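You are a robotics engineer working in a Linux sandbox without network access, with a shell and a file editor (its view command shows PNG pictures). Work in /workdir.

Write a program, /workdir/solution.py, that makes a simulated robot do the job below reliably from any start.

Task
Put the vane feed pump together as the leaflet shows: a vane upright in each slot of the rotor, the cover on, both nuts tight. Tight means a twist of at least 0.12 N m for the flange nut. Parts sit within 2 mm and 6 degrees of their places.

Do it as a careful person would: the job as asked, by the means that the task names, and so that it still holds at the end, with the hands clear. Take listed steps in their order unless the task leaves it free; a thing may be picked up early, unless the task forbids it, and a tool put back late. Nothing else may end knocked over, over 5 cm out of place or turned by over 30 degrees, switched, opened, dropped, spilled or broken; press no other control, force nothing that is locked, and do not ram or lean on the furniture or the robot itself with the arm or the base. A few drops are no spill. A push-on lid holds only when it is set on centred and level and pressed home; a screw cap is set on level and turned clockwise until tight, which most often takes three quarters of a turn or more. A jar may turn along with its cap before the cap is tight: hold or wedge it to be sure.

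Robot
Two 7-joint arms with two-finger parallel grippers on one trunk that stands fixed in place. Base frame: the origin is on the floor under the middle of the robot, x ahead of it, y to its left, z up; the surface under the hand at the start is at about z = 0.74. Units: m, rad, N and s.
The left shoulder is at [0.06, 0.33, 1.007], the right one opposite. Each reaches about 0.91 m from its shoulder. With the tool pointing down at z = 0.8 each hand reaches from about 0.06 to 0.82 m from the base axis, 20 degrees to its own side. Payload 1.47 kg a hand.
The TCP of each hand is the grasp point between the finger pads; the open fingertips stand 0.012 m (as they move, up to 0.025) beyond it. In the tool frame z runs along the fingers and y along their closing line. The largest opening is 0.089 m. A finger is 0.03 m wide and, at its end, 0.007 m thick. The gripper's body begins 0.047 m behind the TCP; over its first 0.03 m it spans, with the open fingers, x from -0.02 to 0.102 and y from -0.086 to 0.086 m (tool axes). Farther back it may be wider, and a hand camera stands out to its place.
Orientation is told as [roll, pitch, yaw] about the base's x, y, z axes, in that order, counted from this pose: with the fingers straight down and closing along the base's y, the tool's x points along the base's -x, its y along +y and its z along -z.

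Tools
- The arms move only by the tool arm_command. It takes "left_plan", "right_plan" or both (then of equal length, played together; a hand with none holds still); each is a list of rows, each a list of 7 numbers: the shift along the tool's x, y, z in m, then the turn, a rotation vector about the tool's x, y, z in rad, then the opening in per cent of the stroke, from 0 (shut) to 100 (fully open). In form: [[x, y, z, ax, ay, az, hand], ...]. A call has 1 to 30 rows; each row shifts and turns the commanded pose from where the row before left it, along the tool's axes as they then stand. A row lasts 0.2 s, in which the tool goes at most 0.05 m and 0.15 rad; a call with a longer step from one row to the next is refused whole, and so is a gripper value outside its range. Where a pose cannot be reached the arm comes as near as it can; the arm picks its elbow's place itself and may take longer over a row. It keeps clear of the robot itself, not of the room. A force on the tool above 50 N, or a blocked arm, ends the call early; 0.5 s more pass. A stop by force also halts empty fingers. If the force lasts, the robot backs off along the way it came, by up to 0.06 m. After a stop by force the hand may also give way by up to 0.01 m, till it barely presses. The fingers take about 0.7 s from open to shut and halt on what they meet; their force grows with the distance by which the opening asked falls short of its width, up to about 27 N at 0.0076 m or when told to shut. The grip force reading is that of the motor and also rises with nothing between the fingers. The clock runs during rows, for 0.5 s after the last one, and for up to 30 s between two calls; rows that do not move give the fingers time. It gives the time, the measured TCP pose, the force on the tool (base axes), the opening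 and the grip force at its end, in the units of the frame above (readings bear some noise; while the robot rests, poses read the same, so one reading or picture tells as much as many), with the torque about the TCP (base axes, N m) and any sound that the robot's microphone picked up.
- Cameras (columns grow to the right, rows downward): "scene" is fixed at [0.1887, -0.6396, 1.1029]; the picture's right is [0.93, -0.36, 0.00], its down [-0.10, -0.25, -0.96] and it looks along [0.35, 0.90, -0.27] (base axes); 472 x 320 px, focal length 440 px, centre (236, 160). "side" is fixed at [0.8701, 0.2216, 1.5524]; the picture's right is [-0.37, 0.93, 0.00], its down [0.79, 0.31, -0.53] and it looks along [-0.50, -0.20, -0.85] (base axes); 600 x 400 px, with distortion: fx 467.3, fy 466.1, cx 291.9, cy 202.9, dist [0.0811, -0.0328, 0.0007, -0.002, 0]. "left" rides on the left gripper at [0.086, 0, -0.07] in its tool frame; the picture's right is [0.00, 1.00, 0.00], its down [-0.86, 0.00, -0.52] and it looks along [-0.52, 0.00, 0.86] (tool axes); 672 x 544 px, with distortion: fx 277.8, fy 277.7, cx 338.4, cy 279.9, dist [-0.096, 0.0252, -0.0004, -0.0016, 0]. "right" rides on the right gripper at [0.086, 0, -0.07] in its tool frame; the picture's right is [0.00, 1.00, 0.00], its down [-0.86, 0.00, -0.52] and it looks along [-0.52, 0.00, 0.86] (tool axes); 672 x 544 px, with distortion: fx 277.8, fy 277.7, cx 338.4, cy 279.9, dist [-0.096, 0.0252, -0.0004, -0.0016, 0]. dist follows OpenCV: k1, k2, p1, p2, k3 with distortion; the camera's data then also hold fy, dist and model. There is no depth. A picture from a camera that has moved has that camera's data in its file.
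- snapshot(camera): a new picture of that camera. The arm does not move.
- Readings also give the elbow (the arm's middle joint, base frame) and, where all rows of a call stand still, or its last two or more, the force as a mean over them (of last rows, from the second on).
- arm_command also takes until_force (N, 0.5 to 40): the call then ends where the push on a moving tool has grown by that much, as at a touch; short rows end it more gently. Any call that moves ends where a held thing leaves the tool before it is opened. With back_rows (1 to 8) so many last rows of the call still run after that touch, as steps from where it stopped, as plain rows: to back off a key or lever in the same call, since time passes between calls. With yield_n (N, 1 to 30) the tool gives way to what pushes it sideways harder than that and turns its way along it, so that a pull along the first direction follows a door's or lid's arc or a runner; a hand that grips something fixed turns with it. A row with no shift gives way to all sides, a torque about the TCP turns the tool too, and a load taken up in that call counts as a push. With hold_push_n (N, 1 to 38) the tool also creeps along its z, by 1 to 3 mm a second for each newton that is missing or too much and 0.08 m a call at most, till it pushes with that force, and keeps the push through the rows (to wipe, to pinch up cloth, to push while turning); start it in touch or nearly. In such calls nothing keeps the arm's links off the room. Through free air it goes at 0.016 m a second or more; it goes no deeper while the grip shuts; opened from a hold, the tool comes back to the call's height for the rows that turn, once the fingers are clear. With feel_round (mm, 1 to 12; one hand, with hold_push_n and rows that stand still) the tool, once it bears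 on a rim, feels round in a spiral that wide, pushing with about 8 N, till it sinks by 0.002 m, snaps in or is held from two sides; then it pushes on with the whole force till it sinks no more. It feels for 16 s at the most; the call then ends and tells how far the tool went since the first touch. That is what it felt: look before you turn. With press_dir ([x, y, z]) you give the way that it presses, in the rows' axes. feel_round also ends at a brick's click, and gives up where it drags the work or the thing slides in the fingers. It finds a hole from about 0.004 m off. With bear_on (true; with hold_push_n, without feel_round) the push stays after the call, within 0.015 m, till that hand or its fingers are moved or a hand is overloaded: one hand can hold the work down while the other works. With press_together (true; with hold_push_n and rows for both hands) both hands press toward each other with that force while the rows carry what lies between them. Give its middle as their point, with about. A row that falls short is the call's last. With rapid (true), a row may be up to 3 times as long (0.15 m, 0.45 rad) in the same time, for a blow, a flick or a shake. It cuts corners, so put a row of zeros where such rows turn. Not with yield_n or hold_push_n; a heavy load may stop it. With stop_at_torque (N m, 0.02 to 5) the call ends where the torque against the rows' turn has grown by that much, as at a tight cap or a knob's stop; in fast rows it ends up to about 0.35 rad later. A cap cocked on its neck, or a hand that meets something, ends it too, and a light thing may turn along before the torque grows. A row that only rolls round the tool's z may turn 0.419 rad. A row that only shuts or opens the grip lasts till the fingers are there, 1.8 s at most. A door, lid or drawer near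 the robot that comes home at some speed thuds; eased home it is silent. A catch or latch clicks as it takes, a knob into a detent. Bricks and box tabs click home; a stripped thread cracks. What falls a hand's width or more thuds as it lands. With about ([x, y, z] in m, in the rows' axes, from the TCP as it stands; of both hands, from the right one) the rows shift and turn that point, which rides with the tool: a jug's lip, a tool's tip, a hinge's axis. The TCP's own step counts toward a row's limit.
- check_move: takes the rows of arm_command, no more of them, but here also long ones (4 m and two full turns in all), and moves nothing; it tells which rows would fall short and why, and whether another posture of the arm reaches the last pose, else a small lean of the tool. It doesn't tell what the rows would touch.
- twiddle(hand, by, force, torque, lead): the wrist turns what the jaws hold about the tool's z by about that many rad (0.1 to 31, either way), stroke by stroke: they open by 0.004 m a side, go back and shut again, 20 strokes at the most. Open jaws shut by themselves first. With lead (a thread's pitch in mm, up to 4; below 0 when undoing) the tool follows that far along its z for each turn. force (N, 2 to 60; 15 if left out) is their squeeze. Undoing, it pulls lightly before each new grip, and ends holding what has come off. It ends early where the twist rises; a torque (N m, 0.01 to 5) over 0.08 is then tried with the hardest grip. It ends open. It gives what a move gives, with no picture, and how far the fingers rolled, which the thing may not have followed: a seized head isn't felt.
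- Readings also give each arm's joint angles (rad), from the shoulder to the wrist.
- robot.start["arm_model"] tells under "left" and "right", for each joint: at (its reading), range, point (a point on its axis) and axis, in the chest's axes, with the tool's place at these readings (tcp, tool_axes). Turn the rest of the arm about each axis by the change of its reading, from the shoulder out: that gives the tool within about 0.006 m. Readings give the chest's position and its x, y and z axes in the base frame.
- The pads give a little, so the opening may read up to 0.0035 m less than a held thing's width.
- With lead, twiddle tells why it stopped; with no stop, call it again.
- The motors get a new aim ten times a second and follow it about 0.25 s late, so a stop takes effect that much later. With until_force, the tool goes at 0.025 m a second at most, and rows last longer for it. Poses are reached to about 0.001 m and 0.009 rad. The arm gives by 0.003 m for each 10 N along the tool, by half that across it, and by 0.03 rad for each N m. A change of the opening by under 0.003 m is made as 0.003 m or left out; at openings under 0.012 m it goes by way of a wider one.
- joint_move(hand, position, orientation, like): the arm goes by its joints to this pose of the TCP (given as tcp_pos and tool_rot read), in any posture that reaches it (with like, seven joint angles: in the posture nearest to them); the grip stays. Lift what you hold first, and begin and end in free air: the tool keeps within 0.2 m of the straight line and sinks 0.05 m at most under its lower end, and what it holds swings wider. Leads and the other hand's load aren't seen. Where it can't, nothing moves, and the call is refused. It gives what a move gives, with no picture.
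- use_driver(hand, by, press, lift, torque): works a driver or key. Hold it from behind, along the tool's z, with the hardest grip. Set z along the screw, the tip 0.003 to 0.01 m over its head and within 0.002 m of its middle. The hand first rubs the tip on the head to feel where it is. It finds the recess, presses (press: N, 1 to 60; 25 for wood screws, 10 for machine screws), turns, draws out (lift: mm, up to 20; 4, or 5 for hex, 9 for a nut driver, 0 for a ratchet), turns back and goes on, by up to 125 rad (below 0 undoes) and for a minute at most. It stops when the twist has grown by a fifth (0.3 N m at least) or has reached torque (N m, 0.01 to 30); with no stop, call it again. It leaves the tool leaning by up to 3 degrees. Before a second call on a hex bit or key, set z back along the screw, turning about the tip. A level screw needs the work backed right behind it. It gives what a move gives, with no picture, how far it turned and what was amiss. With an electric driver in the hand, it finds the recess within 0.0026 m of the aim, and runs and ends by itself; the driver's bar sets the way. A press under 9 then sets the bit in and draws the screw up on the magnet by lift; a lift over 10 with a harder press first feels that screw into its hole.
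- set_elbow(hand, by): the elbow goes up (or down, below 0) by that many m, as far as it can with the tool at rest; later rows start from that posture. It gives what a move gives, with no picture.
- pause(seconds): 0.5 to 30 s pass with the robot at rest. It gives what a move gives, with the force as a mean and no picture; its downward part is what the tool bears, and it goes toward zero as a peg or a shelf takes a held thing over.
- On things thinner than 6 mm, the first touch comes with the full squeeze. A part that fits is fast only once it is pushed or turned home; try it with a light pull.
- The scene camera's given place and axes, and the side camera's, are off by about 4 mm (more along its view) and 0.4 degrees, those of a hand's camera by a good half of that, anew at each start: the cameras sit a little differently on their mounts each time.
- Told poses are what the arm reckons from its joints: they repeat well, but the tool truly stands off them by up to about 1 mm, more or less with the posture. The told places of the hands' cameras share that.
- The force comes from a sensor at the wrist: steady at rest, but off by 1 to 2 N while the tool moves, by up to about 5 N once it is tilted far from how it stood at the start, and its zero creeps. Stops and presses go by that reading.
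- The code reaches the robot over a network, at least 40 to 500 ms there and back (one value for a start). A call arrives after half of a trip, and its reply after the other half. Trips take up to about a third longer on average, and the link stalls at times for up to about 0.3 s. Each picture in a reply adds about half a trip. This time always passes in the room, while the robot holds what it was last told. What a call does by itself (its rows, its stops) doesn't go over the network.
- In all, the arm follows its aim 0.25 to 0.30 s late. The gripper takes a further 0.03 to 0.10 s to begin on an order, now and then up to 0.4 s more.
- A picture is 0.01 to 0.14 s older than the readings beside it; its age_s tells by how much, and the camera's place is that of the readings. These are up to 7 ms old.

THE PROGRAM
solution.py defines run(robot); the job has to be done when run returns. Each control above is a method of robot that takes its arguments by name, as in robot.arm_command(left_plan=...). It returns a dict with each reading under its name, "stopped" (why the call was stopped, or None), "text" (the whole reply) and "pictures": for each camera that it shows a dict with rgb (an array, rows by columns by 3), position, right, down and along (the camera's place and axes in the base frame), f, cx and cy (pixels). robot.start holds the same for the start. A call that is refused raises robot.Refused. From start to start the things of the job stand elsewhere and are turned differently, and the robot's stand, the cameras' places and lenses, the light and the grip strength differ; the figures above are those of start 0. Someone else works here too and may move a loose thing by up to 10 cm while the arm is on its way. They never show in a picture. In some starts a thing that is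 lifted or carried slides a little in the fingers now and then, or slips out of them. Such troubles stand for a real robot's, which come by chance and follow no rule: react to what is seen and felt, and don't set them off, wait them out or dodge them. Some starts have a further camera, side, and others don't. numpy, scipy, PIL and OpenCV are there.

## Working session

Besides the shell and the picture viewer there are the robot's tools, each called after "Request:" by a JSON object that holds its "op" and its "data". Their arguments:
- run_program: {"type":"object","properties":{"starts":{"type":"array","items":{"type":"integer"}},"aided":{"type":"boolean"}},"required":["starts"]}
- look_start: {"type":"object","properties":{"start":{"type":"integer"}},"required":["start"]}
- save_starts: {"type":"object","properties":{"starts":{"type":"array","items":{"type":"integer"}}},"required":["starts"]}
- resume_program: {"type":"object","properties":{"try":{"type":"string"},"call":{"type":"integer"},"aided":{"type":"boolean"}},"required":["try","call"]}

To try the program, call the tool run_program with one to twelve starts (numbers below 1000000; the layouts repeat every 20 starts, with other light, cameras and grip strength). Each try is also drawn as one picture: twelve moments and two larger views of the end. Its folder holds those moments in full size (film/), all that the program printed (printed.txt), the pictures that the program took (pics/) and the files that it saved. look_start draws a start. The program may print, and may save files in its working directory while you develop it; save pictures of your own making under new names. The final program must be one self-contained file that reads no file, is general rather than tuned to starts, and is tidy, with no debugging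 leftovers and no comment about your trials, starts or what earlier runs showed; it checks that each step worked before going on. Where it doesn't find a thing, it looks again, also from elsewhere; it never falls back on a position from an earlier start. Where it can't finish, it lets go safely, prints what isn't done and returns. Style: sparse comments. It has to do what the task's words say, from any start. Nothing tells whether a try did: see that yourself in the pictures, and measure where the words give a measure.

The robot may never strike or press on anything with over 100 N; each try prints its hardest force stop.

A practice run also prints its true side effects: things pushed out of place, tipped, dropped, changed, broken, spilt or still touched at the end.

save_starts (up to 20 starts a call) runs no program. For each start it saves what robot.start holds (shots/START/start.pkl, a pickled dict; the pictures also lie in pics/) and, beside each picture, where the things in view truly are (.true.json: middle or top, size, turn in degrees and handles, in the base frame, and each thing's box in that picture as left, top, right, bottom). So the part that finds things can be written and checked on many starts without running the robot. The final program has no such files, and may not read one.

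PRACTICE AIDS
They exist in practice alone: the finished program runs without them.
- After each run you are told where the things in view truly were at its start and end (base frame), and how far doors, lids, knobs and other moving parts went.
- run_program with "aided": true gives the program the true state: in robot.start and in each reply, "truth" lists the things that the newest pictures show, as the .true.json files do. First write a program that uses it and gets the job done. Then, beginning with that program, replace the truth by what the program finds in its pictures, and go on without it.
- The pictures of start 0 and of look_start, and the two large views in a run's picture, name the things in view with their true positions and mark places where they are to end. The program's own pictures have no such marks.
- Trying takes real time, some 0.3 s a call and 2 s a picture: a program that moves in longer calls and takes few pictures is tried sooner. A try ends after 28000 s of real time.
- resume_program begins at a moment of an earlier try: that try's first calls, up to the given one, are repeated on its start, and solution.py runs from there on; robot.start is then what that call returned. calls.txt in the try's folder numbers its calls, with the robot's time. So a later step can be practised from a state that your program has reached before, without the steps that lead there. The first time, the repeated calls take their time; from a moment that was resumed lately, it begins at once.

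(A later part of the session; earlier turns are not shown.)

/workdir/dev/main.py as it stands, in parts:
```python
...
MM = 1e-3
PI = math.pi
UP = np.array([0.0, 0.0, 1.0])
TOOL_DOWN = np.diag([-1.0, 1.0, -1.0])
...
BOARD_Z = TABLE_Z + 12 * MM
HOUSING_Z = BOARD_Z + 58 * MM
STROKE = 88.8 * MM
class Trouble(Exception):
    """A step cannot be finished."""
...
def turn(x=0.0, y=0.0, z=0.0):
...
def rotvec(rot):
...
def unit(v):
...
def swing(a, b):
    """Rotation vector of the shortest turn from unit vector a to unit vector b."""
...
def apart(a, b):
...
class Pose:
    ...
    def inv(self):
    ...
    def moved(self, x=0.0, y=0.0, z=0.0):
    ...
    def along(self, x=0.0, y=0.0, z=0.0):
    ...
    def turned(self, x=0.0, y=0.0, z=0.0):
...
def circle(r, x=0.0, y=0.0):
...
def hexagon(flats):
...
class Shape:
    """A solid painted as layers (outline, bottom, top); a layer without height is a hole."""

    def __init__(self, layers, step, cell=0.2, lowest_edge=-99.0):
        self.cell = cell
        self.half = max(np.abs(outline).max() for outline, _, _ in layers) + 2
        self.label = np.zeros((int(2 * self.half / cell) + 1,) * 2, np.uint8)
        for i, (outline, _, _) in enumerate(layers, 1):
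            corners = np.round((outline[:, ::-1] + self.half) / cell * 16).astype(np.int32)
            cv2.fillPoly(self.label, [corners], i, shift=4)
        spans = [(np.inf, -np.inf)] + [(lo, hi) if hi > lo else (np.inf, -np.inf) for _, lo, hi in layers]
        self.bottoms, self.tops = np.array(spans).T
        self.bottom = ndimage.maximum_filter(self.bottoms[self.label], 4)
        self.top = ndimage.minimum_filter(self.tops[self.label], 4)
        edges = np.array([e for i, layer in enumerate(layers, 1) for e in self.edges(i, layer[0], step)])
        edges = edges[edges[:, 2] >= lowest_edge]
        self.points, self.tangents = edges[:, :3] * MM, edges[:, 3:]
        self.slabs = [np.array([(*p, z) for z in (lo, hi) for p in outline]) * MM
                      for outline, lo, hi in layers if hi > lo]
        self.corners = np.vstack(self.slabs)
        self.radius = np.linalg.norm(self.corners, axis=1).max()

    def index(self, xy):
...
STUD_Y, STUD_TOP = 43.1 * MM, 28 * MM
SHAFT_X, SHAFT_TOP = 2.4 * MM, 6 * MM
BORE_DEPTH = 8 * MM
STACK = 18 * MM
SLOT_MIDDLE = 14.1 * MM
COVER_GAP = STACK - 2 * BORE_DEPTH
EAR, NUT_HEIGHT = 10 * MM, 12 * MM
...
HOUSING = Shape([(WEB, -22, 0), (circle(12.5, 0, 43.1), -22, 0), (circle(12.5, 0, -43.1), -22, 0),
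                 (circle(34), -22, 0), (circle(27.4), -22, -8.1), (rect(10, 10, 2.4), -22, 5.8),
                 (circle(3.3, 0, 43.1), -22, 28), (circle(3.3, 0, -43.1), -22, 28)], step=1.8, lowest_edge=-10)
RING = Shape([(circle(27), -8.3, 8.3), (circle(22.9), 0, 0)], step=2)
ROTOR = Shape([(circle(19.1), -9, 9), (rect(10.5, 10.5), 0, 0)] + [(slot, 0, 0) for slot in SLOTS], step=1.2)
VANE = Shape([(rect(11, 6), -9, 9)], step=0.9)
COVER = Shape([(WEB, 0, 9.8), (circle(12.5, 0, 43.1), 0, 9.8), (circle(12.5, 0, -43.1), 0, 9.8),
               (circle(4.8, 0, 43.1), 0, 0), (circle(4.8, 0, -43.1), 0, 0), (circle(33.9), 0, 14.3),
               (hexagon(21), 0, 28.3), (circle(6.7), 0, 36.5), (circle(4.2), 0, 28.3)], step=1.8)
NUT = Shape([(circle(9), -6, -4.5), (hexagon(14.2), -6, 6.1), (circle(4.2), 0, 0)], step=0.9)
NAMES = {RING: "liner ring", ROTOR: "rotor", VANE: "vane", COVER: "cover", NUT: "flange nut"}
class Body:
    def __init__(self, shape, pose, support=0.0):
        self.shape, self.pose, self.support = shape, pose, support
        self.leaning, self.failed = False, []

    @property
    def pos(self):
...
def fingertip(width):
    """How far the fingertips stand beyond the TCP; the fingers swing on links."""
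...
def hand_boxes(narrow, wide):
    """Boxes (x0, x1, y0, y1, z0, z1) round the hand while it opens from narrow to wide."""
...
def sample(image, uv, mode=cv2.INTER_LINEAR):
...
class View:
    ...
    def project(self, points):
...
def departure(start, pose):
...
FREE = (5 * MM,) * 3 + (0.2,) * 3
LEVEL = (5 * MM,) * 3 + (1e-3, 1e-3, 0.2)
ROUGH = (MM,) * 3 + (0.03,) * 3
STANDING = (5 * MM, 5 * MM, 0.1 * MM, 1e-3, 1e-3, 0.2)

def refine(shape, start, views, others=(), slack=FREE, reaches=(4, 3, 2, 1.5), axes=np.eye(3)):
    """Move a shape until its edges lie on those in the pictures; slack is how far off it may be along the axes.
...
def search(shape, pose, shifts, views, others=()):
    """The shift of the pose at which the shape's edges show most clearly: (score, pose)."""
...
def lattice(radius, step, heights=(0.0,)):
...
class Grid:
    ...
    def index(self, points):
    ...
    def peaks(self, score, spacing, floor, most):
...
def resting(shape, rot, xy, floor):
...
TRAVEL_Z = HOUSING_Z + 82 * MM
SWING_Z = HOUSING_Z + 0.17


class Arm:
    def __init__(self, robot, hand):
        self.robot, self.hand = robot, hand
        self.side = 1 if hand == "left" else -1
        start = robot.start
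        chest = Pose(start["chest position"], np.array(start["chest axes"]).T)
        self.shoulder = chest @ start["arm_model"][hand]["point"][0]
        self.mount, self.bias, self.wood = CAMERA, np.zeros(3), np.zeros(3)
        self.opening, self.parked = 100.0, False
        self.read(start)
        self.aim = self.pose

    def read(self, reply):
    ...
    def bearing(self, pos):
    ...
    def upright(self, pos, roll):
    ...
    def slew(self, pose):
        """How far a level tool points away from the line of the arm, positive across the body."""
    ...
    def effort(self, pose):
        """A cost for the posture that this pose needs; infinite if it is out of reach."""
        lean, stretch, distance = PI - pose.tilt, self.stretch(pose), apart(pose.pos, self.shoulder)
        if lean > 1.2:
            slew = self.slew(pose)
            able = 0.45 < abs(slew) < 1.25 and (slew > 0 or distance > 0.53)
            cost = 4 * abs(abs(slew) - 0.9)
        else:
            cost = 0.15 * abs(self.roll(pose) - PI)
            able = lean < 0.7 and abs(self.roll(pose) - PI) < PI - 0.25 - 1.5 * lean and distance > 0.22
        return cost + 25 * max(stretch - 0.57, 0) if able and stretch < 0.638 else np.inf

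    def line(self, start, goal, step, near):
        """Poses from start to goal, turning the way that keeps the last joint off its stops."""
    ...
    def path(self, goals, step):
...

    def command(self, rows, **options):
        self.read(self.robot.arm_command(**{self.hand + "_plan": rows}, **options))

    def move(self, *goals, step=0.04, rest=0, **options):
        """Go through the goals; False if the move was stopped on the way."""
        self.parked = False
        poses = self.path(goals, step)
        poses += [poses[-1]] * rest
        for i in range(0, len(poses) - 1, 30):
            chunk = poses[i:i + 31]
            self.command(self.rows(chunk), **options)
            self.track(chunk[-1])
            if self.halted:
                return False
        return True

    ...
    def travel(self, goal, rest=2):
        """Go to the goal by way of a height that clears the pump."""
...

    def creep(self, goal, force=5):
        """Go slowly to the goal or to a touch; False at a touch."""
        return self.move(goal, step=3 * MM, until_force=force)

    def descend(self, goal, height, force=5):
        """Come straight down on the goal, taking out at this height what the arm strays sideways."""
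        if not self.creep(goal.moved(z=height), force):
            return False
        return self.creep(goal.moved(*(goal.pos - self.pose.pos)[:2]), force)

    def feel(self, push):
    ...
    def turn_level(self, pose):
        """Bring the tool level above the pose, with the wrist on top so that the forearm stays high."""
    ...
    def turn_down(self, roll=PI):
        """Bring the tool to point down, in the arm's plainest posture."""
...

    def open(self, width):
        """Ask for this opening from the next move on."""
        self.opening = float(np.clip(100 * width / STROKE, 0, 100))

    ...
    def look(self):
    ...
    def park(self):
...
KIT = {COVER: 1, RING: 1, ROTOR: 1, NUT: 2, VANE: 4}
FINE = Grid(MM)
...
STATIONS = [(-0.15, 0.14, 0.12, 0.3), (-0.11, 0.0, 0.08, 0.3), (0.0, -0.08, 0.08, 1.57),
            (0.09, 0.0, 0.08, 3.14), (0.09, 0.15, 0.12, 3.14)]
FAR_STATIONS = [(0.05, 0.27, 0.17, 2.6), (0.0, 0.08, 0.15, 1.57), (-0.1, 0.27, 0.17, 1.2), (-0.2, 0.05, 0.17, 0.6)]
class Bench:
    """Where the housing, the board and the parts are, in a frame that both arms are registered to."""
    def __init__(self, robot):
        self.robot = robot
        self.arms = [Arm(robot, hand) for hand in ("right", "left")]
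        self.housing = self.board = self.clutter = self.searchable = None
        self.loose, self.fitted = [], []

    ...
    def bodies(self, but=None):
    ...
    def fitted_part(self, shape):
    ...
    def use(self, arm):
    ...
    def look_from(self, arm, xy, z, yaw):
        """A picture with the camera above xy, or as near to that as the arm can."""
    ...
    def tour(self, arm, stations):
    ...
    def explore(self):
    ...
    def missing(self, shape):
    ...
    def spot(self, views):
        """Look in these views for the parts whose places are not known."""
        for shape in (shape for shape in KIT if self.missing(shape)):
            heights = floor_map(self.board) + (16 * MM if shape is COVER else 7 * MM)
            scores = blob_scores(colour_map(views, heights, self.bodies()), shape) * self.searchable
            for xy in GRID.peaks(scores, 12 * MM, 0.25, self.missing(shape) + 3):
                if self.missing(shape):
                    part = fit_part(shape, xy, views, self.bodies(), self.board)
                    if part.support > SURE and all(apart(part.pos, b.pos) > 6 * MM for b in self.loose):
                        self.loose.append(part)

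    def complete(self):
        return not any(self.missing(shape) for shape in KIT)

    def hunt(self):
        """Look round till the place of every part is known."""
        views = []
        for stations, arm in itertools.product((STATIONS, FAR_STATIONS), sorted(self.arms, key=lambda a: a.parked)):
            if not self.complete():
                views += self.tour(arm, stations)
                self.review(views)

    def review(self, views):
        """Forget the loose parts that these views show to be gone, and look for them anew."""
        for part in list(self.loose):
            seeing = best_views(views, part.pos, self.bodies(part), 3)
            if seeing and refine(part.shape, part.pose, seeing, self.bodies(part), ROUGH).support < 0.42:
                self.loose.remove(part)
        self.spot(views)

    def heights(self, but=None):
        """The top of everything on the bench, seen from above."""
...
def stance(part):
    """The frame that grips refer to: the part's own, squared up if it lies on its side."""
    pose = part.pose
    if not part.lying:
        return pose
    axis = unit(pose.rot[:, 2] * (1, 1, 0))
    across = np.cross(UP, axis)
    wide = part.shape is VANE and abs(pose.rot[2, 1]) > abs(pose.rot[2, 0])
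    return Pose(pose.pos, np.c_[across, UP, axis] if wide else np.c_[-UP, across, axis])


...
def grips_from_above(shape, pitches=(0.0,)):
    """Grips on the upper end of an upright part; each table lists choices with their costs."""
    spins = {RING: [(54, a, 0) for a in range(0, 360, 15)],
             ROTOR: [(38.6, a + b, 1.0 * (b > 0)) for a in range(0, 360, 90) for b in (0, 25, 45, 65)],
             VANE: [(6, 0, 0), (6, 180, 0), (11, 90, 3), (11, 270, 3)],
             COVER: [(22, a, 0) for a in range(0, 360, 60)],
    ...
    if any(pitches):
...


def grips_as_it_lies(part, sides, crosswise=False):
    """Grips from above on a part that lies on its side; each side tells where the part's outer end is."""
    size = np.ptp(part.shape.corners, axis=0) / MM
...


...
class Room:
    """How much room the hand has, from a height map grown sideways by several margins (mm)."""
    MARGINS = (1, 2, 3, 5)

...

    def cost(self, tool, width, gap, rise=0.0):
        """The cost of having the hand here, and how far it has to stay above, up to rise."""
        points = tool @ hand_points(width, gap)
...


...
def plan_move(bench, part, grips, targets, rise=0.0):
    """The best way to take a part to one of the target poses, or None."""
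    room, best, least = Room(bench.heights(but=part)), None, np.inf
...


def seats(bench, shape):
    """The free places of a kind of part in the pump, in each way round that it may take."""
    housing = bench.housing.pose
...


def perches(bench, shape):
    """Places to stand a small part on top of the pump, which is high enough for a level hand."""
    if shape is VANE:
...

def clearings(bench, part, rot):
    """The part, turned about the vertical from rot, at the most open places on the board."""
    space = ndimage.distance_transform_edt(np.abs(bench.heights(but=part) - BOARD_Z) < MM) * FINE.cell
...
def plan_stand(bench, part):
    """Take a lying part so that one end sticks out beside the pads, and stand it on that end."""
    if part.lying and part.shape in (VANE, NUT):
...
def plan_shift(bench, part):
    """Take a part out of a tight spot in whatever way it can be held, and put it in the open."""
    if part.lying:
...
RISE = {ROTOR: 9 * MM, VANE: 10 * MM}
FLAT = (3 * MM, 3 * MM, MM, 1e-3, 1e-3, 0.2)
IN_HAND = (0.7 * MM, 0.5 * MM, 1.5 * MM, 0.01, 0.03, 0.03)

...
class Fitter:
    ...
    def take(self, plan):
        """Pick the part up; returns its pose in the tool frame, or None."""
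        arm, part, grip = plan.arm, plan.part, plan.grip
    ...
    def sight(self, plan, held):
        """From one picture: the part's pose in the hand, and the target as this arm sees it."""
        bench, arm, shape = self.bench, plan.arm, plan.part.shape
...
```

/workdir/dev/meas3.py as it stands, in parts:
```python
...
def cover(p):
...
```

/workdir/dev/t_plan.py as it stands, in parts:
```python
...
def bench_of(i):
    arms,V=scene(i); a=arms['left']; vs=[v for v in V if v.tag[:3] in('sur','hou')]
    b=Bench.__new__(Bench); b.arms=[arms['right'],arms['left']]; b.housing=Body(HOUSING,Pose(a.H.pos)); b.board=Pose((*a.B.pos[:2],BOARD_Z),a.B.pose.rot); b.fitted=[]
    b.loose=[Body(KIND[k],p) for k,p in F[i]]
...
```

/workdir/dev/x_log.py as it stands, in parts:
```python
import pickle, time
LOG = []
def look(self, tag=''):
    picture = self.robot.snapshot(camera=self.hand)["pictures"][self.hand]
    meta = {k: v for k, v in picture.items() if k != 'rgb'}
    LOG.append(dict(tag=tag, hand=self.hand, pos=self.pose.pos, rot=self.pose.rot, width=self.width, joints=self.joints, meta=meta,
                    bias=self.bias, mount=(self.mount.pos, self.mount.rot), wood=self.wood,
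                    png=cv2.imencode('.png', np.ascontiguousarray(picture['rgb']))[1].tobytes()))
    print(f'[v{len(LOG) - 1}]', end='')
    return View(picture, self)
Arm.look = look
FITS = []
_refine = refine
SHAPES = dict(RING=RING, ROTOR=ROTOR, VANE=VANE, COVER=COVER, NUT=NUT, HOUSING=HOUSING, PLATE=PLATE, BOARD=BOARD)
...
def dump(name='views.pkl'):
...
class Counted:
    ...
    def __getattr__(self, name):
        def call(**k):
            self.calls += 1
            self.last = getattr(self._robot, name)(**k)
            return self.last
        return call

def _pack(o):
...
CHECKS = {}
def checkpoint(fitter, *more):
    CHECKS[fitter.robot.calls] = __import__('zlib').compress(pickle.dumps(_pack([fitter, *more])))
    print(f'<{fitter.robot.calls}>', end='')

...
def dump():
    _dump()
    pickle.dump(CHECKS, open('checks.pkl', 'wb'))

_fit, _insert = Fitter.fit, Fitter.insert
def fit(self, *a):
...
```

```bash
cd /workdir/dev && python3 - <<'EOF'
import re
def sub(path, a, b, n=1):
    s=open(path).read()
    assert s.count(a)>=1, (path, a)
    open(path,'w').write(s.replace(a,b) if n==0 else s.replace(a,b,n))
sub('src/20_models.py', 'NUT = Shape([(circle(9), -6, -4.5), (hexagon(14.2), -6, 6.1), (circle(4.2), 0, 0)], step=0.9)',
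    'NUT = Shape([(circle(8.9), -5.4, -4.4), (hexagon(14), -5.4, 6), (circle(4.2), 0, 0)], step=0.9, underside=-6)')
sub('src/20_models.py', 'def __init__(self, layers, step, cell=0.2, lowest_edge=-99.0):', 'def __init__(self, layers, step, cell=0.2, lowest_edge=-99.0, underside=None):')
sub('src/20_models.py', '''        self.corners = np.vstack(self.slabs)
''', '''        if underside is not None:
            self.slabs[0][:len(layers[0][0]), 2] = underside * MM
        self.corners = np.vstack(self.slabs)
''')
sub('src/20_models.py', '''        self.shape, self.pose, self.support = shape, pose, support
        self.leaning, self.failed = False, []
''', '''        self.shape, self.pose, self.support, self.leaning = shape, pose, support, False
''')
sub('src/20_models.py', 'SLOT_MIDDLE = 14.1 * MM\n', '')
sub('src/30_vision.py', '''STANDING = (5 * MM''', '''FLAT = (3 * MM, 3 * MM, MM, 1e-3, 1e-3, 0.2)
STANDING = (5 * MM''')
# arm
sub('src/40_arm.py', '''            slew = self.slew(pose)
            able = 0.45 < abs(slew) < 1.25 and (slew > 0 or distance > 0.53)
            cost = 4 * abs(abs(slew) - 0.9)
''', '''            slew = abs(self.slew(pose))
            cost, able = 4 * abs(slew - 0.9), 0.6 < slew < 1.25
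''')
sub('src/40_arm.py', '''        self.opening, self.parked = 100.0, False
''', '''        self.opening = self.asked = 100.0
        self.parked = False
''')
sub('src/40_arm.py', '''    def command(self, rows, **options):
''', '''    def command(self, rows, **options):
        self.asked = self.opening
''')
sub('src/40_arm.py', '''        poses += [poses[-1]] * rest
''', '''        poses = [self.aim] * (self.opening != self.asked) + poses + [poses[-1]] * rest
''')
sub('src/40_arm.py', '''    def creep(self, goal, force=5):
        """Go slowly to the goal or to a touch; False at a touch."""
        return self.move(goal, step=3 * MM, until_force=force)
''', '''    def rise(self):
        self.move(self.aim.moved(z=10 * MM), step=5 * MM)
        self.move(Pose((*self.aim.pos[:2], max(self.aim.pos[2] + 20 * MM, TRAVEL_Z)), self.aim.rot))

    def creep(self, goal, force=5, step=3 * MM):
        """Go slowly to the goal or to a touch; False at a touch."""
        return self.move(goal, step=step, until_force=force)
''')
sub('src/40_arm.py', '''    def descend(self, goal, height, force=5):
        """Come straight down on the goal, taking out at this height what the arm strays sideways."""
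        if not self.creep(goal.moved(z=height), force):
            return False
        return self.creep(goal.moved(*(goal.pos - self.pose.pos)[:2]), force)
''', '''    def descend(self, goal, height):
        """Come straight down on the goal, taking out at this height what the arm strays sideways."""
        if not self.creep(goal.moved(z=height + 3 * MM)):
            return False
        stray = (self.pose.pos - goal.pos) * (1, 1, 0)
        note("  stray", stray / MM)
        goal = goal.moved(*-0.8 * stray)
        return self.move(goal.moved(z=height), goal, step=3 * MM, until_force=5)
''')
sub('src/40_arm.py', '''    def open(self, width):''', '''    def twiddle(self, by):
        """Screw on what is between the fingers; True once it is tight."""
        reply = self.robot.twiddle(hand=self.hand, by=float(by), force=15, torque=TORQUE, lead=PITCH / MM)
        self.read(reply)
        self.open(self.width)
        self.aim, self.asked = self.pose, self.opening
        note("  twiddle", by, reply.get("fingers rolled"), reply.get("strokes"), reply["stopped"], self.force)
        return reply

    def open(self, width):''')
sub('src/40_arm.py', '''SWING_Z = HOUSING_Z + 0.17
''', '''SWING_Z = HOUSING_Z + 0.17
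TORQUE, PITCH = 0.2, 1.25 * MM
''')
# bench
sub('src/50_bench.py', 'self.loose, self.fitted = [], []', 'self.loose, self.fitted, self.mishaps = [], [], []')
sub('src/50_bench.py', '''    def complete(self):
        return not any(self.missing(shape) for shape in KIT)

    def hunt(self):
        """Look round till the place of every part is known."""
        views = []
        for stations, arm in itertools.product((STATIONS, FAR_STATIONS), sorted(self.arms, key=lambda a: a.parked)):
            if not self.complete():
                views += self.tour(arm, stations)
                self.review(views)
''', '''    def find(self, shape):
        """The loose parts of this kind; if none is known, look round till one is."""
        views = []
        for stations, arm in itertools.product((STATIONS, FAR_STATIONS), sorted(self.arms, key=lambda a: a.parked)):
            if not any(part.shape is shape for part in self.loose):
                views += self.tour(arm, stations)
                self.review(views)
        return [part for part in self.loose if part.shape is shape]

    def locate(self, part, views):
        """Measure a part anew; if the last view does not show it, forget it."""
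        others, slack = self.bodies(part), FREE if part.leaning else FLAT
        start = search(part.shape, part.pose, lattice(3 * MM, MM), views[-1:], others)[1]
        seen = refine(part.shape, start, views[-1:], others, slack, (3, 2, 2, 1.5))
        note("  locate", dd(part.pose, seen.pose), seen.support)
        if seen.support < 0.5:
            self.loose.remove(part)
            self.review(views[-1:])
            return False
        if len(views) > 1 and np.linalg.norm(seen.pos - part.pos) < 3 * MM:
            seen = refine(part.shape, seen.pose, views, others, slack, (3, 2, 1.5))
        part.pose = seen.pose
        return True
''')
sub('src/50_bench.py', '''                self.loose.remove(part)
        self.spot(views)
''', '''                note("  gone", NAMES[part.shape], part.pos / MM)
                self.loose.remove(part)
        self.spot(views)
''')
sub('src/50_bench.py', '''                        self.loose.append(part)
''', '''                        self.loose.append(part)
                        note("  spot", NAMES[shape], part.pos / MM, math.degrees(part.pose.tilt), part.support)
''')
EOF
cat > src/60_plan.py <<'EOF'
# ---------------------------------------------------------------- grasps

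def stance(part):
    """The frame that grips refer to: the part's own, squared up if it lies on its side."""
    pose = part.pose
    if not part.lying:
        return pose
    axis = unit(pose.rot[:, 2] * (1, 1, 0))
    across = np.cross(UP, axis)
    wide = part.shape is VANE and abs(pose.rot[2, 1]) > abs(pose.rot[2, 0])
    return Pose(pose.pos, np.c_[across, UP, axis] if wide else np.c_[-UP, across, axis])


class Grip:
    """A way to hold a part: the tool's pose in the part's frame, before (pose) and after (hold) it shuts.

    The hand comes from the z of facing, closes along its y and leans by pitch about that line.
    The given point of the part lies at side across the pads and at depth from their tips (all in mm).
    A part that is met askew turns square to the pads.
    """

    def __init__(self, width, facing, point, side, depth, pitch=0.0, skew=0.0, cost=0.0):
        self.width, self.span, self.cost = width * MM, (width + 10 * abs(skew)) * MM, cost
        rot = facing @ TOOL_DOWN @ turn(y=pitch)
        self.hold = Pose(np.array(point) * MM - rot @ (side * MM, 0, fingertip(self.width) - depth * MM), rot)
        self.pose = Pose(rot=turn(*facing[:, 2] * skew)) @ self.hold


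SKEWS = [(0, 0), (-0.24, 2.8), (0.24, 2.8)]


def grips_from_above(shape, pitches=(0.0,)):
    """Grips on the upper end of an upright part; each table lists choices with their costs."""
    spins = {RING: [(54, a, 0) for a in range(0, 360, 15)],
             ROTOR: [(38.6, a + b, 1.0 * (b > 0)) for a in range(0, 360, 90) for b in (0, 25, 45, 65)],
             VANE: [(6, 0, 0), (6, 180, 0), (11, 90, 3), (11, 270, 3)],
             COVER: [(22, a, 0) for a in range(0, 360, 60)],
             NUT: [(14, a, 0) for a in range(0, 360, 60)]}[shape]
    depths = {RING: [(7.5, 0), (5.5, 1)], ROTOR: [(7, 0), (5, 1)], VANE: [(7.5, 0), (6, 0.5), (4.5, 1.5)],
              COVER: [(11, 0), (8, 1)], NUT: [(7, 0), (5, 1.5)]}[shape]
    sides = {VANE: [(4, 0), (9, 0.3), (-4, 0.5), (-9, 0.8), (13, 2), (-13, 2.5)],
             NUT: [(0, 0), (7, 0.7), (-7, 1), (11, 2), (-11, 2.3), (13, 4), (-13, 4.3)]}.get(shape, [(0, 0)])
    if any(pitches):
        sides = [(0, 0), (10, 1), (-10, 1)]
    top = (0, 0, {COVER: 28.3, NUT: 6}.get(shape, 9))
    choices = itertools.product(spins, depths, sides, SKEWS if shape is NUT else SKEWS[:1], pitches)
    return [Grip(width, turn(z=math.radians(spin)), top, side, depth, pitch, skew, a + b + c + d + 4 * abs(pitch))
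            for (width, spin, a), (depth, b), (side, c), (skew, d), pitch in choices]


def facings(part, quarters):
    """Frames over a lying part, the first with x toward its foot; each with the part's extent along its axes."""
    rot, size = stance(part).rot, np.ptp(part.shape.corners, axis=0) / MM
    first = rot.T @ turn(z=math.atan2(-rot[1, 2], -rot[0, 2]))
    return [(facing, size @ np.abs(facing)) for facing in (first @ turn(z=k * PI / 2) for k in quarters)]


def grips_as_it_lies(part, quarters, sides):
    """Grips from above on a part that lies on its side; each side tells where the part's outer end is."""
    return [Grip(width, facing, (0, 0, 0), side - np.sign(side) * length / 2, min(height / 2 - 1.3, 6), 0, skew, a + b)
            for facing, (length, width, height) in facings(part, quarters) for side, a in sides for skew, b in SKEWS]


def corner_grips(part):
    """Grips with the lowest corner of the leaning pads, for a part that lies in a gutter."""
    choices = itertools.product(facings(part, range(4)), (-0.55, -0.3, 0.3, 0.55), (-3, 0, 3, 6), SKEWS)
    return [Grip(width, facing, (-np.sign(pitch) * shift, 0, 1.2 - height / 2), -16 * np.sign(pitch), 0, pitch, skew,
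                 4 + 0.3 * abs(shift + 3) + cost)
            for (facing, (_, width, height)), pitch, shift, (skew, cost) in choices]


@functools.lru_cache(None)
def hand_points(narrow, wide):
    """Points on the hand's outside while it opens from narrow to wide."""
    points = []
    for k, box in enumerate(hand_boxes(narrow, wide)):
        step, pad = (2.5 * MM, 0) if k < 4 else (7 * MM, 2 * MM)
        axes = [np.linspace(a - pad, b + pad, int((b - a) / step) + 2) for a, b in box.reshape(3, 2)]
        block = np.stack(np.meshgrid(*axes, indexing="ij"), -1)
        shell = np.ones(block.shape[:3], bool)
        shell[1:-1, 1:-1, 1:-1] = False
        points.append(block[shell])
    return np.vstack(points)


class Room:
    """How much room the hand has, from a height map grown sideways by several margins (mm)."""
    MARGINS = (1, 2, 3, 5)

    def __init__(self, heights):
        self.maps = [cv2.dilate(heights, cv2.getStructuringElement(cv2.MORPH_ELLIPSE, (2 * m + 1,) * 2))
                     for m in self.MARGINS]

    def cost(self, tool, narrow, wide, rise=0.0):
        """The cost of having the hand here, and how far it has to stay above, up to rise."""
        points = tool @ hand_points(narrow, wide)
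        cells = FINE.index(points)
        overlap = np.array([(heights[cells] - points[:, 2]).max() for heights in self.maps]) + 0.4 * MM
        lift = float(np.clip(overlap[0], 0, rise))
        return (np.inf, 6, 2.5, 1, 0)[int((overlap <= lift + 1e-4).sum())], lift


@dataclasses.dataclass
class Plan:
    """Take the part with this grip, coming with this opening, and let it go lift above the target."""
    arm: Arm
    part: Body
    grip: Grip
    opening: float
    target: Pose = None
    lift: float = 0.0
    cost: float = np.inf

    @property
    def tool(self):
        return stance(self.part) @ self.grip.pose


def posture_cost(bench, arm, tool):
    """The effort of a pose and of the way to it, raised where a move has failed before."""
    history = sum((1 + (who is arm)) * (0.7 + 2 * (np.linalg.norm(old.rot - tool.rot) < 0.5))
                  for who, old in bench.mishaps if apart(old.pos, tool.pos) < 20 * MM)
    return history + max(arm.effort(tool), arm.effort(tool.moved(z=max(0.02, TRAVEL_Z - tool.pos[2]))))


def ways_to_take(bench, room, part, grips):
    frame = stance(part)
    for grip in grips:
        tool = frame @ grip.pose
        postures = [posture_cost(bench, arm, tool) if tool.tilt > 2.2 else np.inf for arm in bench.arms]
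        if min(postures) < np.inf:
            crowding, opening = min((room.cost(tool, grip.width, grip.span + gap)[0] + cost, grip.span + gap)
                                    for gap, cost in ((8 * MM, 0), (5 * MM, 1.5)))
            for arm, posture in zip(bench.arms, postures):
                yield Plan(arm, part, grip, opening, cost=crowding + posture + grip.cost + 0.7 * arm.parked)


def plan_move(bench, part, grips, targets, rise=0.0):
    """The best way to take a part to one of the target poses, or None."""
    room, best, least = Room(bench.heights(but=part)), None, np.inf
    for plan in sorted(ways_to_take(bench, room, part, grips), key=lambda plan: plan.cost):
        arm, grip = plan.arm, plan.grip
        if plan.cost >= least:
            break
        roll = arm.roll(plan.tool)
        for target in targets:
            tool = target @ grip.hold
            cost = plan.cost + posture_cost(bench, arm, tool) + 0.1 * abs(arm.roll(tool) - roll)
            if cost < least:
                crowding, lift = room.cost(tool, grip.width, grip.width + 5 * MM, rise)
                if cost + crowding < least:
                    least = cost + crowding
                    best = dataclasses.replace(plan, target=target, lift=lift, cost=least)
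    return best


def seats(bench, shape):
    """The free places of a kind of part in the pump, in each way round that it may take."""
    housing = bench.housing.pose
    middle = housing.along(z=STACK / 2 - BORE_DEPTH)
    if shape is RING:
        places = [middle]
    elif shape is ROTOR:
        places = [middle.along(x=SHAFT_X)]
    elif shape is VANE:
        slots = [bench.fitted_part(ROTOR).pose.turned(z=k * PI / 2) for k in range(4)]
        places = [slot.along(x=(14.2 if slot.rot[:, 0] @ housing.rot[:, 0] > 0.7 else 14.7) * MM) for slot in slots]
    elif shape is COVER:
        places = [housing.along(z=COVER_GAP)]
    else:
        places = [housing.along(y=side * STUD_Y, z=COVER_GAP + EAR + NUT_HEIGHT / 2) for side in (1, -1)]
    taken = [body.pos for body in bench.fitted if body.shape is shape]
    ways = {RING: 24, ROTOR: 4, VANE: 2, COVER: 2, NUT: 12}[shape]
    return [place.turned(z=2 * PI * k / ways) for place in places for k in range(ways)
            if all(apart(place.pos, pos) > 8 * MM for pos in taken)]


def perches(bench, shape):
    """Places to stand a small part on top of the pump, which is high enough for a level hand."""
    if shape is VANE:
        base, spots = bench.fitted_part(ROTOR).pose, [(13.3, 45 + 90 * k, 9) for k in range(4)]
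    else:
        base, spots = bench.housing.pose.along(z=COVER_GAP), [(23.5, a, 14.3) for a in (-30, 0, 30, 150, 180, 210)]
    points = [base @ (turn(z=math.radians(a)) @ (r * MM, 0, z * MM)) for r, a, z in spots]
    return [resting(shape, rot, point[:2], point[2]) for point in points for rot in spins(360, 10)
            if all(apart(point, body.pos) > 15 * MM for body in bench.loose if body.top > HOUSING_Z)]


def clearings(bench, part, rot):
    """The part, turned about the vertical from rot, at the most open places on the board."""
    space = ndimage.distance_transform_edt(np.abs(bench.heights(but=part) - BOARD_Z) < MM) * FINE.cell
    places = FINE.peaks(space, 25 * MM, min(part.shape.radius + 8 * MM, 0.9 * space.max()), 4)
    return [resting(part.shape, spin @ rot, xy, BOARD_Z) for xy in places for spin in spins(360, 30)]


def plan_fit(bench, part):
    if part.pose.tilt < 0.8:
        rise = {ROTOR: 9 * MM, VANE: 10 * MM}.get(part.shape, 0.0)
        return plan_move(bench, part, grips_from_above(part.shape), seats(bench, part.shape), rise)


def plan_stand(bench, part):
    """Take a lying part so that one end sticks out beside the pads, and stand it on that end."""
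    if part.lying and part.shape in (VANE, NUT):
        sides = [(-22, 0), (-25, 0.5), (-27.5, 2)] if part.shape is VANE else [(-20.5, 0)]
        targets = perches(bench, part.shape)
        plans = [plan_move(bench, part, grips_as_it_lies(part, [0], sides), targets)]
        if part.shape is VANE:
            plans.append(plan_move(bench, part, grips_as_it_lies(part, [2], sides), [t.turned(x=PI) for t in targets]))
        return cheapest(plans)


def plan_shift(bench, part):
    """Take a part out of a tight spot in whatever way it can be held, and put it in the open."""
    if part.lying:
        grips = grips_as_it_lies(part, range(4), [(0, 0), (18, 1), (-18, 1), (22, 3), (-22, 3)]) + corner_grips(part)
        return plan_move(bench, part, grips, clearings(bench, part, stance(part).rot), 2 * MM)
    grips = grips_from_above(part.shape) + grips_from_above(part.shape, (-0.55, -0.3, 0.3, 0.55))
    return plan_move(bench, part, grips, clearings(bench, part, np.eye(3)), 4 * MM)


def cheapest(plans):
    return min(filter(None, plans), key=lambda plan: plan.cost, default=None)


EOF
cat > src/70_work.py <<'EOF'
# ---------------------------------------------------------------- the job

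STEPS = [RING, ROTOR, VANE, VANE, VANE, VANE, COVER, NUT, NUT]
# How high over its seat a part first meets the pump, and under which height it has found its way in.
ENTRY = {RING: 8 * MM, ROTOR: 18 * MM, VANE: 18 * MM, COVER: 26 * MM, NUT: 16 * MM}
INSIDE = {RING: 2.5 * MM, ROTOR: 11.5 * MM, VANE: 13 * MM, COVER: 2.5 * MM, NUT: 13 * MM}
# The opening with which the fingertips press on a fitted part, and the height of that face over its origin.
PRESS = {RING: (43 * MM, 9 * MM), ROTOR: (20 * MM, 9 * MM), VANE: (0.0, 9 * MM), COVER: (0.0, 36.5 * MM),
         NUT: (10 * MM, 6 * MM)}
IN_HAND = (0.7 * MM, 0.5 * MM, 1.5 * MM, 0.01, 0.03, 0.03)


class Fitter:
    def __init__(self, robot):
        self.robot, self.bench = robot, Bench(robot)
        self.tight = 0

    def holds(self, plan):
        return 0.55 * plan.grip.width - MM < plan.arm.width < plan.grip.width + 2.5 * MM

    def lose(self, plan):
        """The part is not in the hand: forget its place, and look where it may have gone."""
        note("  LOST", plan.arm.width / MM, plan.arm.pose.pos / MM)
        bench, arm = self.bench, plan.arm
        bench.loose.remove(plan.part)
        spot = arm.pose @ (0, 0, fingertip(arm.width))
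        if arm.aim.tilt < 2:
            arm.turn_down()
        arm.rise()
        bench.review([bench.look_from(arm, spot[:2] + shift, HOUSING_Z + 0.11, yaw)
                      for shift, yaw in self.glances(arm, spot)])

    def glances(self, arm, spot):
        yaw = arm.bearing(spot) + arm.side * float(np.clip(arm.joints[6] + PI, 1.2, 2 * PI - 1.2))
        return [(-0.03 * np.array([math.cos(a), math.sin(a)]), a) for a in (yaw - 0.7, yaw + 0.7)]

    def take(self, plan):
        """Pick the part up; returns its pose in the tool frame, or None."""
        bench, arm, part, grip = self.bench, plan.arm, plan.part, plan.grip
        bench.use(arm)
        arm.open(STROKE)
        above = arm.upright((*part.pos[:2], max(TRAVEL_Z, part.top + 0.07)), arm.roll(plan.tool))
        arm.travel(min((above.along(x=-x * MM) for x in (50, 25, 0)), key=lambda pose: arm.effort(pose) == np.inf))
        views = [arm.look()]
        if not bench.locate(part, views):
            return None
        bench.review(views)
        if not self.has_room(plan):
            return None
        up = part.pose.rot[:, 2] if part.leaning else UP
        clear = part.top - (plan.tool @ (0, 0, fingertip(grip.width)))[2]
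        arm.open(plan.opening)
        arm.travel(plan.tool.moved(*up * clear).moved(z=26 * MM))
        views.append(arm.look())
        if not bench.locate(part, views) or not self.has_room(plan):
            arm.rise()
            return None
        tool = plan.tool
        arm.move(tool.moved(*up * clear).moved(z=8 * MM), step=0.01, rest=1)
        arm.creep(tool, force=4)
        error = tool.inv() @ arm.pose
        note("  at part", dd(tool, arm.pose), arm.halted)
        if np.linalg.norm(error.pos) < (1.8 * MM if arm.halted else 3 * MM):
            arm.grip(0)
            note("  gripped", arm.width / MM, grip.width / MM, arm.force)
            if self.holds(plan):
                held = grip.hold.inv().moved(*(tool.inv() @ arm.pose).pos * (-1, 0, -1))
                arm.rise()
                return held
            arm.grip(plan.opening)
        bench.mishaps.append((arm, tool))
        arm.rise()
        return None

    def has_room(self, plan):
        room = Room(self.bench.heights(but=plan.part))
        return plan.part in self.bench.loose and room.cost(plan.tool, plan.grip.width, plan.opening, MM)[0] < np.inf

    def let_go(self, plan):
        plan.arm.grip(plan.arm.width + 5 * MM)
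        plan.arm.rise()

    def set_down(self, plan, held):
        """Lower the part on its target till it touches, and let it go."""
        arm, part = plan.arm, plan.part
        tool = plan.target @ held.inv()
        arm.travel(tool.moved(z=15 * MM))
        if not self.holds(plan):
            return self.lose(plan)
        if arm.creep(tool.moved(z=plan.lift + 3 * MM), force=4):
            arm.creep(tool.moved(z=plan.lift - 3 * MM), force=3, step=MM)
        note("  set down", dd(tool, arm.pose), arm.halted, arm.force, arm.width / MM)
        self.let_go(plan)
        part.pose = plan.target if plan.target.tilt < 2.5 or part.shape is NUT else plan.target.turned(x=PI)
        part.leaning = False

    def stand(self, plan, held):
        arm = plan.arm
        if not arm.turn_level(plan.target @ held.inv()) and self.holds(plan):
            self.bench.mishaps.append((arm, plan.target @ held.inv()))
            arm.turn_down()
            return self.put_back(plan, held)
        self.set_down(plan, held)
        if arm.aim.tilt < 2:
            arm.turn_down()

    def put_back(self, plan, held):
        rot = stance(plan.part).rot if plan.part.lying else np.eye(3)
        room = Room(self.bench.heights(but=plan.part))
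        places = clearings(self.bench, plan.part, rot)
        tools = [place @ held.inv() for place in places]
        costs = [plan.arm.effort(tool) + room.cost(tool, plan.grip.width, plan.opening, 3 * MM)[0] for tool in tools]
        self.set_down(dataclasses.replace(plan, target=places[int(np.argmin(costs))], lift=0.0), held)

    def shift(self, plan, held):
        lying = plan.part.lying and plan.part.shape is not VANE
        tilt = stance(plan.part).inv() @ plan.part.pose
        self.set_down(plan, held)
        if lying:
            plan.part.pose = plan.target @ tilt

    def sight(self, plan, held):
        """From one picture: the part's pose in the hand, and the target as this arm sees it."""
        bench, shape = self.bench, plan.part.shape
        view = plan.arm.look()
        part = refine(shape, view.tool @ held, [view], bench.fixed, IN_HAND, (4, 3, 2, 1.5), view.tool.rot)
        housing = refine(HOUSING, bench.housing.pose, [view], bench.fitted + [part], LEVEL)
        change = housing.pose @ bench.housing.pose.inv()
        note("  hand", hd(held, view.tool.inv() @ part.pose), part.support, "housing", dd(bench.housing.pose, housing.pose), housing.support)
        if shape is VANE:
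            rotor = bench.fitted_part(ROTOR)
            others = [body for body in bench.fixed if body is not rotor] + [part]
            seen = refine(ROTOR, change @ rotor.pose, [view], others, (0.3 * MM, 0.3 * MM, 0.1 * MM, 1e-3, 1e-3, 0.1), (3, 2, 1.5))
            note("  rotor", dd(change @ rotor.pose, seen.pose), seen.support)
            change = seen.pose @ rotor.pose.inv()
        return view.tool.inv() @ part.pose, change @ plan.target

    def insert(self, plan, held):
        """Bring the part into its seat and let it go there; True if it sits."""
        bench, arm, shape = self.bench, plan.arm, plan.part.shape
        entry, bottom = ENTRY[shape], plan.lift or -1.5 * MM
        arm.travel(plan.target.moved(z=entry + 10 * MM) @ held.inv())
        for attempt in range(4):
            if not self.holds(plan):
                return self.lose(plan)
            held, target = self.sight(plan, held)
            tool = target @ held.inv()
            arm.descend(tool.moved(z=bottom), entry + 2 * MM - bottom)
            note("  down", dd(tool, arm.pose), arm.halted, arm.force, arm.width / MM)
            if attempt and arm.pose.pos[2] - tool.pos[2] > INSIDE[shape] and self.holds(plan):
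                arm.feel(10)
                note("  felt", dd(tool, arm.pose), arm.text[-300:])
            if arm.pose.pos[2] - tool.pos[2] < INSIDE[shape] and self.holds(plan):
                return self.seat(plan, target)
            arm.move(Pose((*arm.aim.pos[:2], tool.pos[2] + entry + 10 * MM), arm.aim.rot), step=5 * MM, rest=2)
        bench.mishaps += [(arm, tool)]
        return self.put_back(plan, held)

    def seat(self, plan, target):
        """Let the part slide home, press on it, and see that it sits."""
        bench, arm, part = self.bench, plan.arm, plan.part
        if part.shape is VANE:
            inward = unit((bench.fitted_part(ROTOR).pos - plan.target.pos) * (1, 1, 0))
            arm.creep(arm.aim.moved(*inward * 1.4 * MM), step=0.7 * MM)
            note("  nudged", dd(target, arm.pose @ plan.grip.hold.inv()), arm.halted, arm.force)
        arm.grip(arm.width + 5 * MM)
        arm.move(arm.aim.moved(z=22 * MM), step=8 * MM)
        height = self.press(arm, part.shape, target)
        arm.rise()
        seen = self.inspect(arm, part.shape, plan.target.moved(z=height if part.shape is NUT else 0))
        bench.loose.remove(part)
        bench.fitted.append(Body(part.shape, plan.target.moved(z=height if part.shape is NUT else 0)))
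        return True

    def press(self, arm, shape, seat):
        """Press on a fitted part with the fingertips; returns how high over its seat it stands."""
        opening, face = PRESS[shape]
        tool = Pose(seat @ (0, 0, face + fingertip(opening)), turn(*swing(arm.aim.rot[:, 2], -UP)) @ arm.aim.rot)
        arm.open(opening)
        arm.move(Pose((*tool.pos[:2], arm.aim.pos[2]), tool.rot))
        if arm.creep(tool.moved(z=3 * MM), force=8):
            arm.creep(tool.moved(z=-5 * MM), force=8, step=1.5 * MM)
        note("  pressed", (arm.pose.pos[2] - tool.pos[2]) / MM, arm.halted, arm.force, arm.width / MM)
        return arm.pose.pos[2] - tool.pos[2]

    def inspect(self, arm, shape, seat):
        bench = self.bench
        arm.open(STROKE)
        arm.travel(Pose((*seat.pos[:2], TRAVEL_Z + 10 * MM), arm.aim.rot).along(x=-25 * MM))
        view = arm.look()
        housing = refine(HOUSING, bench.housing.pose, [view], bench.fitted + [Body(shape, seat)], LEVEL)
        want = housing.pose @ bench.housing.pose.inv() @ seat
        seen = refine(shape, want, [view], bench.fixed, (MM, MM, 0.3 * MM, 0.02, 0.02, 0.1))
        note("  check", dd(want, seen.pose), seen.support, housing.support, sample(view.colours, view.project(want @ np.array([[0, 0, 9 * MM]]))))
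        return seen

    def fit(self, shape):
        """Get one part of this kind into the pump."""
        bench = self.bench
        for _ in range(12):
            parts = bench.find(shape)
            if not parts:
                raise Trouble(f"no {NAMES[shape]} is to be found")
            neighbours = [b for b in bench.loose if any(0 < apart(b.pos, p.pos) < b.shape.radius + 0.06 for p in parts)]
            for planner, action, movable in ((plan_fit, self.insert, parts), (plan_stand, self.stand, parts),
                                             (plan_shift, self.shift, parts), (plan_shift, self.shift, neighbours)):
                plan = cheapest(planner(bench, part) for part in movable)
                if plan:
                    break
            else:
                raise Trouble(f"the {NAMES[shape]} cannot be gripped where it lies")
            note(NAMES[plan.part.shape].upper(), planner.__name__, plan.arm.hand, plan.part.pos / MM, "cost", plan.cost, "grip", plan.grip.cost, "lift", plan.lift / MM)
            held = self.take(plan)
            if held and action(plan, held):
                return
        raise Trouble(f"the {NAMES[shape]} does not go in")

    def tighten(self, nut):
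        """Run the nut down till it is tight, and feel that it sits on the cover."""
        bench = self.bench
        seat = Pose((*nut.pos[:2], HOUSING_Z + COVER_GAP + EAR + NUT_HEIGHT / 2))
        tools = [(arm, arm.upright(seat @ (0, 0, 0.5 * MM + fingertip(14 * MM)), PI)) for arm in bench.arms]
        arm, tool = min(tools, key=lambda choice: posture_cost(bench, *choice) + 0.7 * choice[0].parked)
        height = max(nut.pos[2] - seat.pos[2], 0)
        bench.use(arm)
        arm.open(23 * MM)
        arm.travel(tool.moved(z=height + 20 * MM))
        view = arm.look()
        housing = refine(HOUSING, bench.housing.pose, [view], bench.fitted, LEVEL)
        note("TIGHTEN", arm.hand, height / MM, dd(bench.housing.pose, housing.pose), housing.support)
        tool = Pose(housing.pose @ (bench.housing.pose.inv() @ tool.pos), tool.rot)
        arm.descend(tool.moved(z=height), 7 * MM)
        for _ in range(10):
            reply = arm.twiddle(np.clip((height + 0.6 * MM) / PITCH * 2 * PI, 3, 16))
            height = max(arm.pose.pos[2] - tool.pos[2], 0)
            note("  height", dd(tool, arm.pose))
            if reply["stopped"]:
                break
            arm.move(Pose(tool.moved(z=height).pos, turn(*swing(arm.aim.rot[:, 2], -UP)) @ arm.aim.rot))
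        arm.move(arm.aim.moved(z=16 * MM), step=8 * MM)
        height = self.press(arm, NUT, Pose((*tool.pos[:2], seat.pos[2] + tool.pos[2] - tools[0][1].pos[2])))
        nut.pose = seat.moved(z=height)
        arm.rise()

    def assemble(self):
        self.bench.explore()
        self.finish()

    def finish(self):
        for shape in STEPS[len(self.bench.fitted):]:
            self.fit(shape)
        for nut in self.bench.fitted[-2:] * 2:
            self.tighten(nut)
        for arm in self.bench.arms:
            arm.open(STROKE)
            arm.park()
EOF
python3 - <<'EOF'
p='/workdir/dev/x_log.py'
s=open(p).read()
s=s.replace('''LOG = []
''','''LOG = []
NOTES = []
def note(*a, end='\\n'):
    with np.printoptions(precision=2, suppress=True, linewidth=200):
        NOTES.append(' '.join(str(np.round(x, 2) if isinstance(x, (np.ndarray, float)) else x) for x in a) + end)
def dd(a, b):
    d = departure(a, b)
    return np.r_[d[:3] / MM, np.degrees(d[3:])]
def hd(a, b):
    return np.r_[(b.pos - a.pos) / MM, np.degrees(rotvec(b.rot @ a.rot.T))]
''',1)
s=s.replace("print(f'[v{len(LOG) - 1}]', end='')","note(f'[v{len(LOG) - 1}]', end='')")
s=s.replace("print(f'<{fitter.robot.calls}>', end='')","note(f'<{fitter.robot.calls}>', end='')")
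s=s.replace('''            self.last = getattr(self._robot, name)(**k)
''','''            self.last = getattr(self._robot, name)(**k)
            odd = {q: v for q, v in self.last.items() if v and not q.startswith(('left_', 'right_', 'chest', 'clock', 'text', 'pictures', 'truth', 'fingers rolled', 'strokes'))}
            if odd and name != 'twiddle': note(f'  !{self.calls}', name, odd)
''')
s=s.replace('''    pickle.dump(CHECKS, open('checks.pkl', 'wb'))
''','''    pickle.dump(CHECKS, open('checks.pkl', 'wb'))
    open('log.txt', 'w').write(''.join(NOTES))
''')
s=s[:s.index('_fit, _insert =')]+'''def _wrap(name):
    inner = getattr(Fitter, name)
    def outer(self, *a):
        checkpoint(self, name, *a)
        return inner(self, *a)
    setattr(Fitter, name, outer)
for _n in ('fit', 'take', 'insert', 'tighten', 'stand', 'shift', 'lose'):
    _wrap(_n)
'''
open(p,'w').write(s)
EOF
cat > x_run.py <<'EOF'
def run(robot):
    import traceback
    fitter = Fitter(Counted(robot))
    try:
        fitter.assemble()
        print('DONE', fitter.robot.calls)
    except Exception as e:
        note(traceback.format_exc())
        print('TROUBLE', repr(e))
    finally:
        dump()
EOF
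cat > build.py <<'EOF'
import glob,sys,re
src=''.join(open(f).read() for f in sorted(glob.glob('/workdir/dev/src/*.py')))
quiet='\n\ndef note(*a, **k): pass\ndef dd(a, b):\n    d = departure(a, b)\n    return np.r_[d[:3] / MM, np.degrees(d[3:])]\nhd = dd\n'
open('/workdir/dev/main.py','w').write(src+quiet)
if sys.argv[1:]==['final']:
    src=''.join(l for l in src.splitlines(True) if not l.lstrip().startswith('note('))
    extra=''
else:
    extra=''.join('\n\n'+open(f).read() for f in sys.argv[1:])
open('/workdir/solution.py','w').write(src.rstrip('\n')+'\n'+extra)
EOF
sed -i 's/b.fitted=\[\]/b.fitted=[]; b.mishaps=[]/' t_plan.py
python3 build.py x_log.py x_run.py && python3 -c "import sys; sys.path.insert(0,'/workdir'); import solution" && timeout 550 python3 t_plan.py
```

```text
0 1.6 ri l0.1; ro r0.3; va l0.2; va r0.7; va l2.6; va r2.9; co r0.2; nu SHIFT:l4.1 STAND:l0.1/-0.9 r3.2; nu l1.1
1 1.6 ri l0.0; ro r0.3; va l0.2; va l0.5; va r0.3; va r0.4; co r0.2; nu SHIFT:l6.1 STAND:l0.2/-0.9 r2.8; nu r1.2
2 1.4 ri l0.0; ro l0.2; va l0.2; va r0.3; va r1.7; va r1.8; co r0.3; nu l1.1; nu l1.1
3 1.3 ri l0.0; ro r0.3; va l0.2; va l0.2; va l0.2; va r2.0; co r0.3; nu r1.1; nu r3.2
5 1.4 ri l0.1; ro r0.3; va l0.2; va r0.3; va r0.5; va r2.0; co r0.9; nu r1.0; nu r1.1
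6 1.3 ri l0.1; ro l0.3; va l0.4; va r2.4; va r2.4; va r6.3; co l0.3; nu r3.0; nu l1.0
7 1.5 ri r0.1; ro r0.3; va r0.3; va STAND:r0.8/-0.9 r0.3; va r0.2; va l0.5; co r0.1; nu r1.1; nu l5.7
8 1.3 ri l0.3; ro r0.5; va r0.6; va r0.2; va r0.3; va r0.5; co r1.6; nu l1.9; nu r1.1
9 1.9 ri l0.1; ro r0.2; va l0.2; va r1.5; va SHIFT:l4.2 STAND:r0.4/-0.9 l0.3; va r2.0; co l0.3; nu r2.4; nu l1.1
11 2.7 ri l0.1; ro l0.4; va r0.2; va r1.7; va STAND:r0.7/-0.9 l0.3; va l0.5; co l0.1; nu SHIFT:l7.1 l1.0; nu r1.2
12 2.0 ri l0.2; ro r0.3; va l0.2; va r0.2; va SHIFT:l13.0 STAND:r0.3/-0.9 r0.3; va l0.5; co r0.3; nu l1.0; nu r1.0
15 1.5 ri l0.0; ro r0.3; va r0.2; va r1.7; va l0.5; va STAND:r0.5/-0.9 l0.3; co r0.2; nu l1.1; nu r1.1
16 1.7 ri l0.3; ro l2.5; va SHIFT:l1.7 STAND:l0.3/-0.9 r0.4; va r0.1; va r0.3; va r1.9; co r0.1; nu r1.1; nu r2.9
17 1.9 ri l0.1; ro l0.4; va r0.2; va r0.5; va l1.9; va l2.4; co l0.1; nu STAND:l0.7/-0.9 r3.2; nu SHIFT:r5.3 STAND:l0.6/-0.9 l3.2
```

```bash
cd /workdir/dev && python3 build.py x_log.py x_run.py && tail -15 /workdir/solution.py
```

```text
for _n in ('fit', 'take', 'insert', 'tighten', 'stand', 'shift', 'lose'):
    _wrap(_n)


def run(robot):
    import traceback
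    fitter = Fitter(Counted(robot))
    try:
        fitter.assemble()
        print('DONE', fitter.robot.calls)
    except Exception as e:
        note(traceback.format_exc())
        print('TROUBLE', repr(e))
    finally:
        dump()
```

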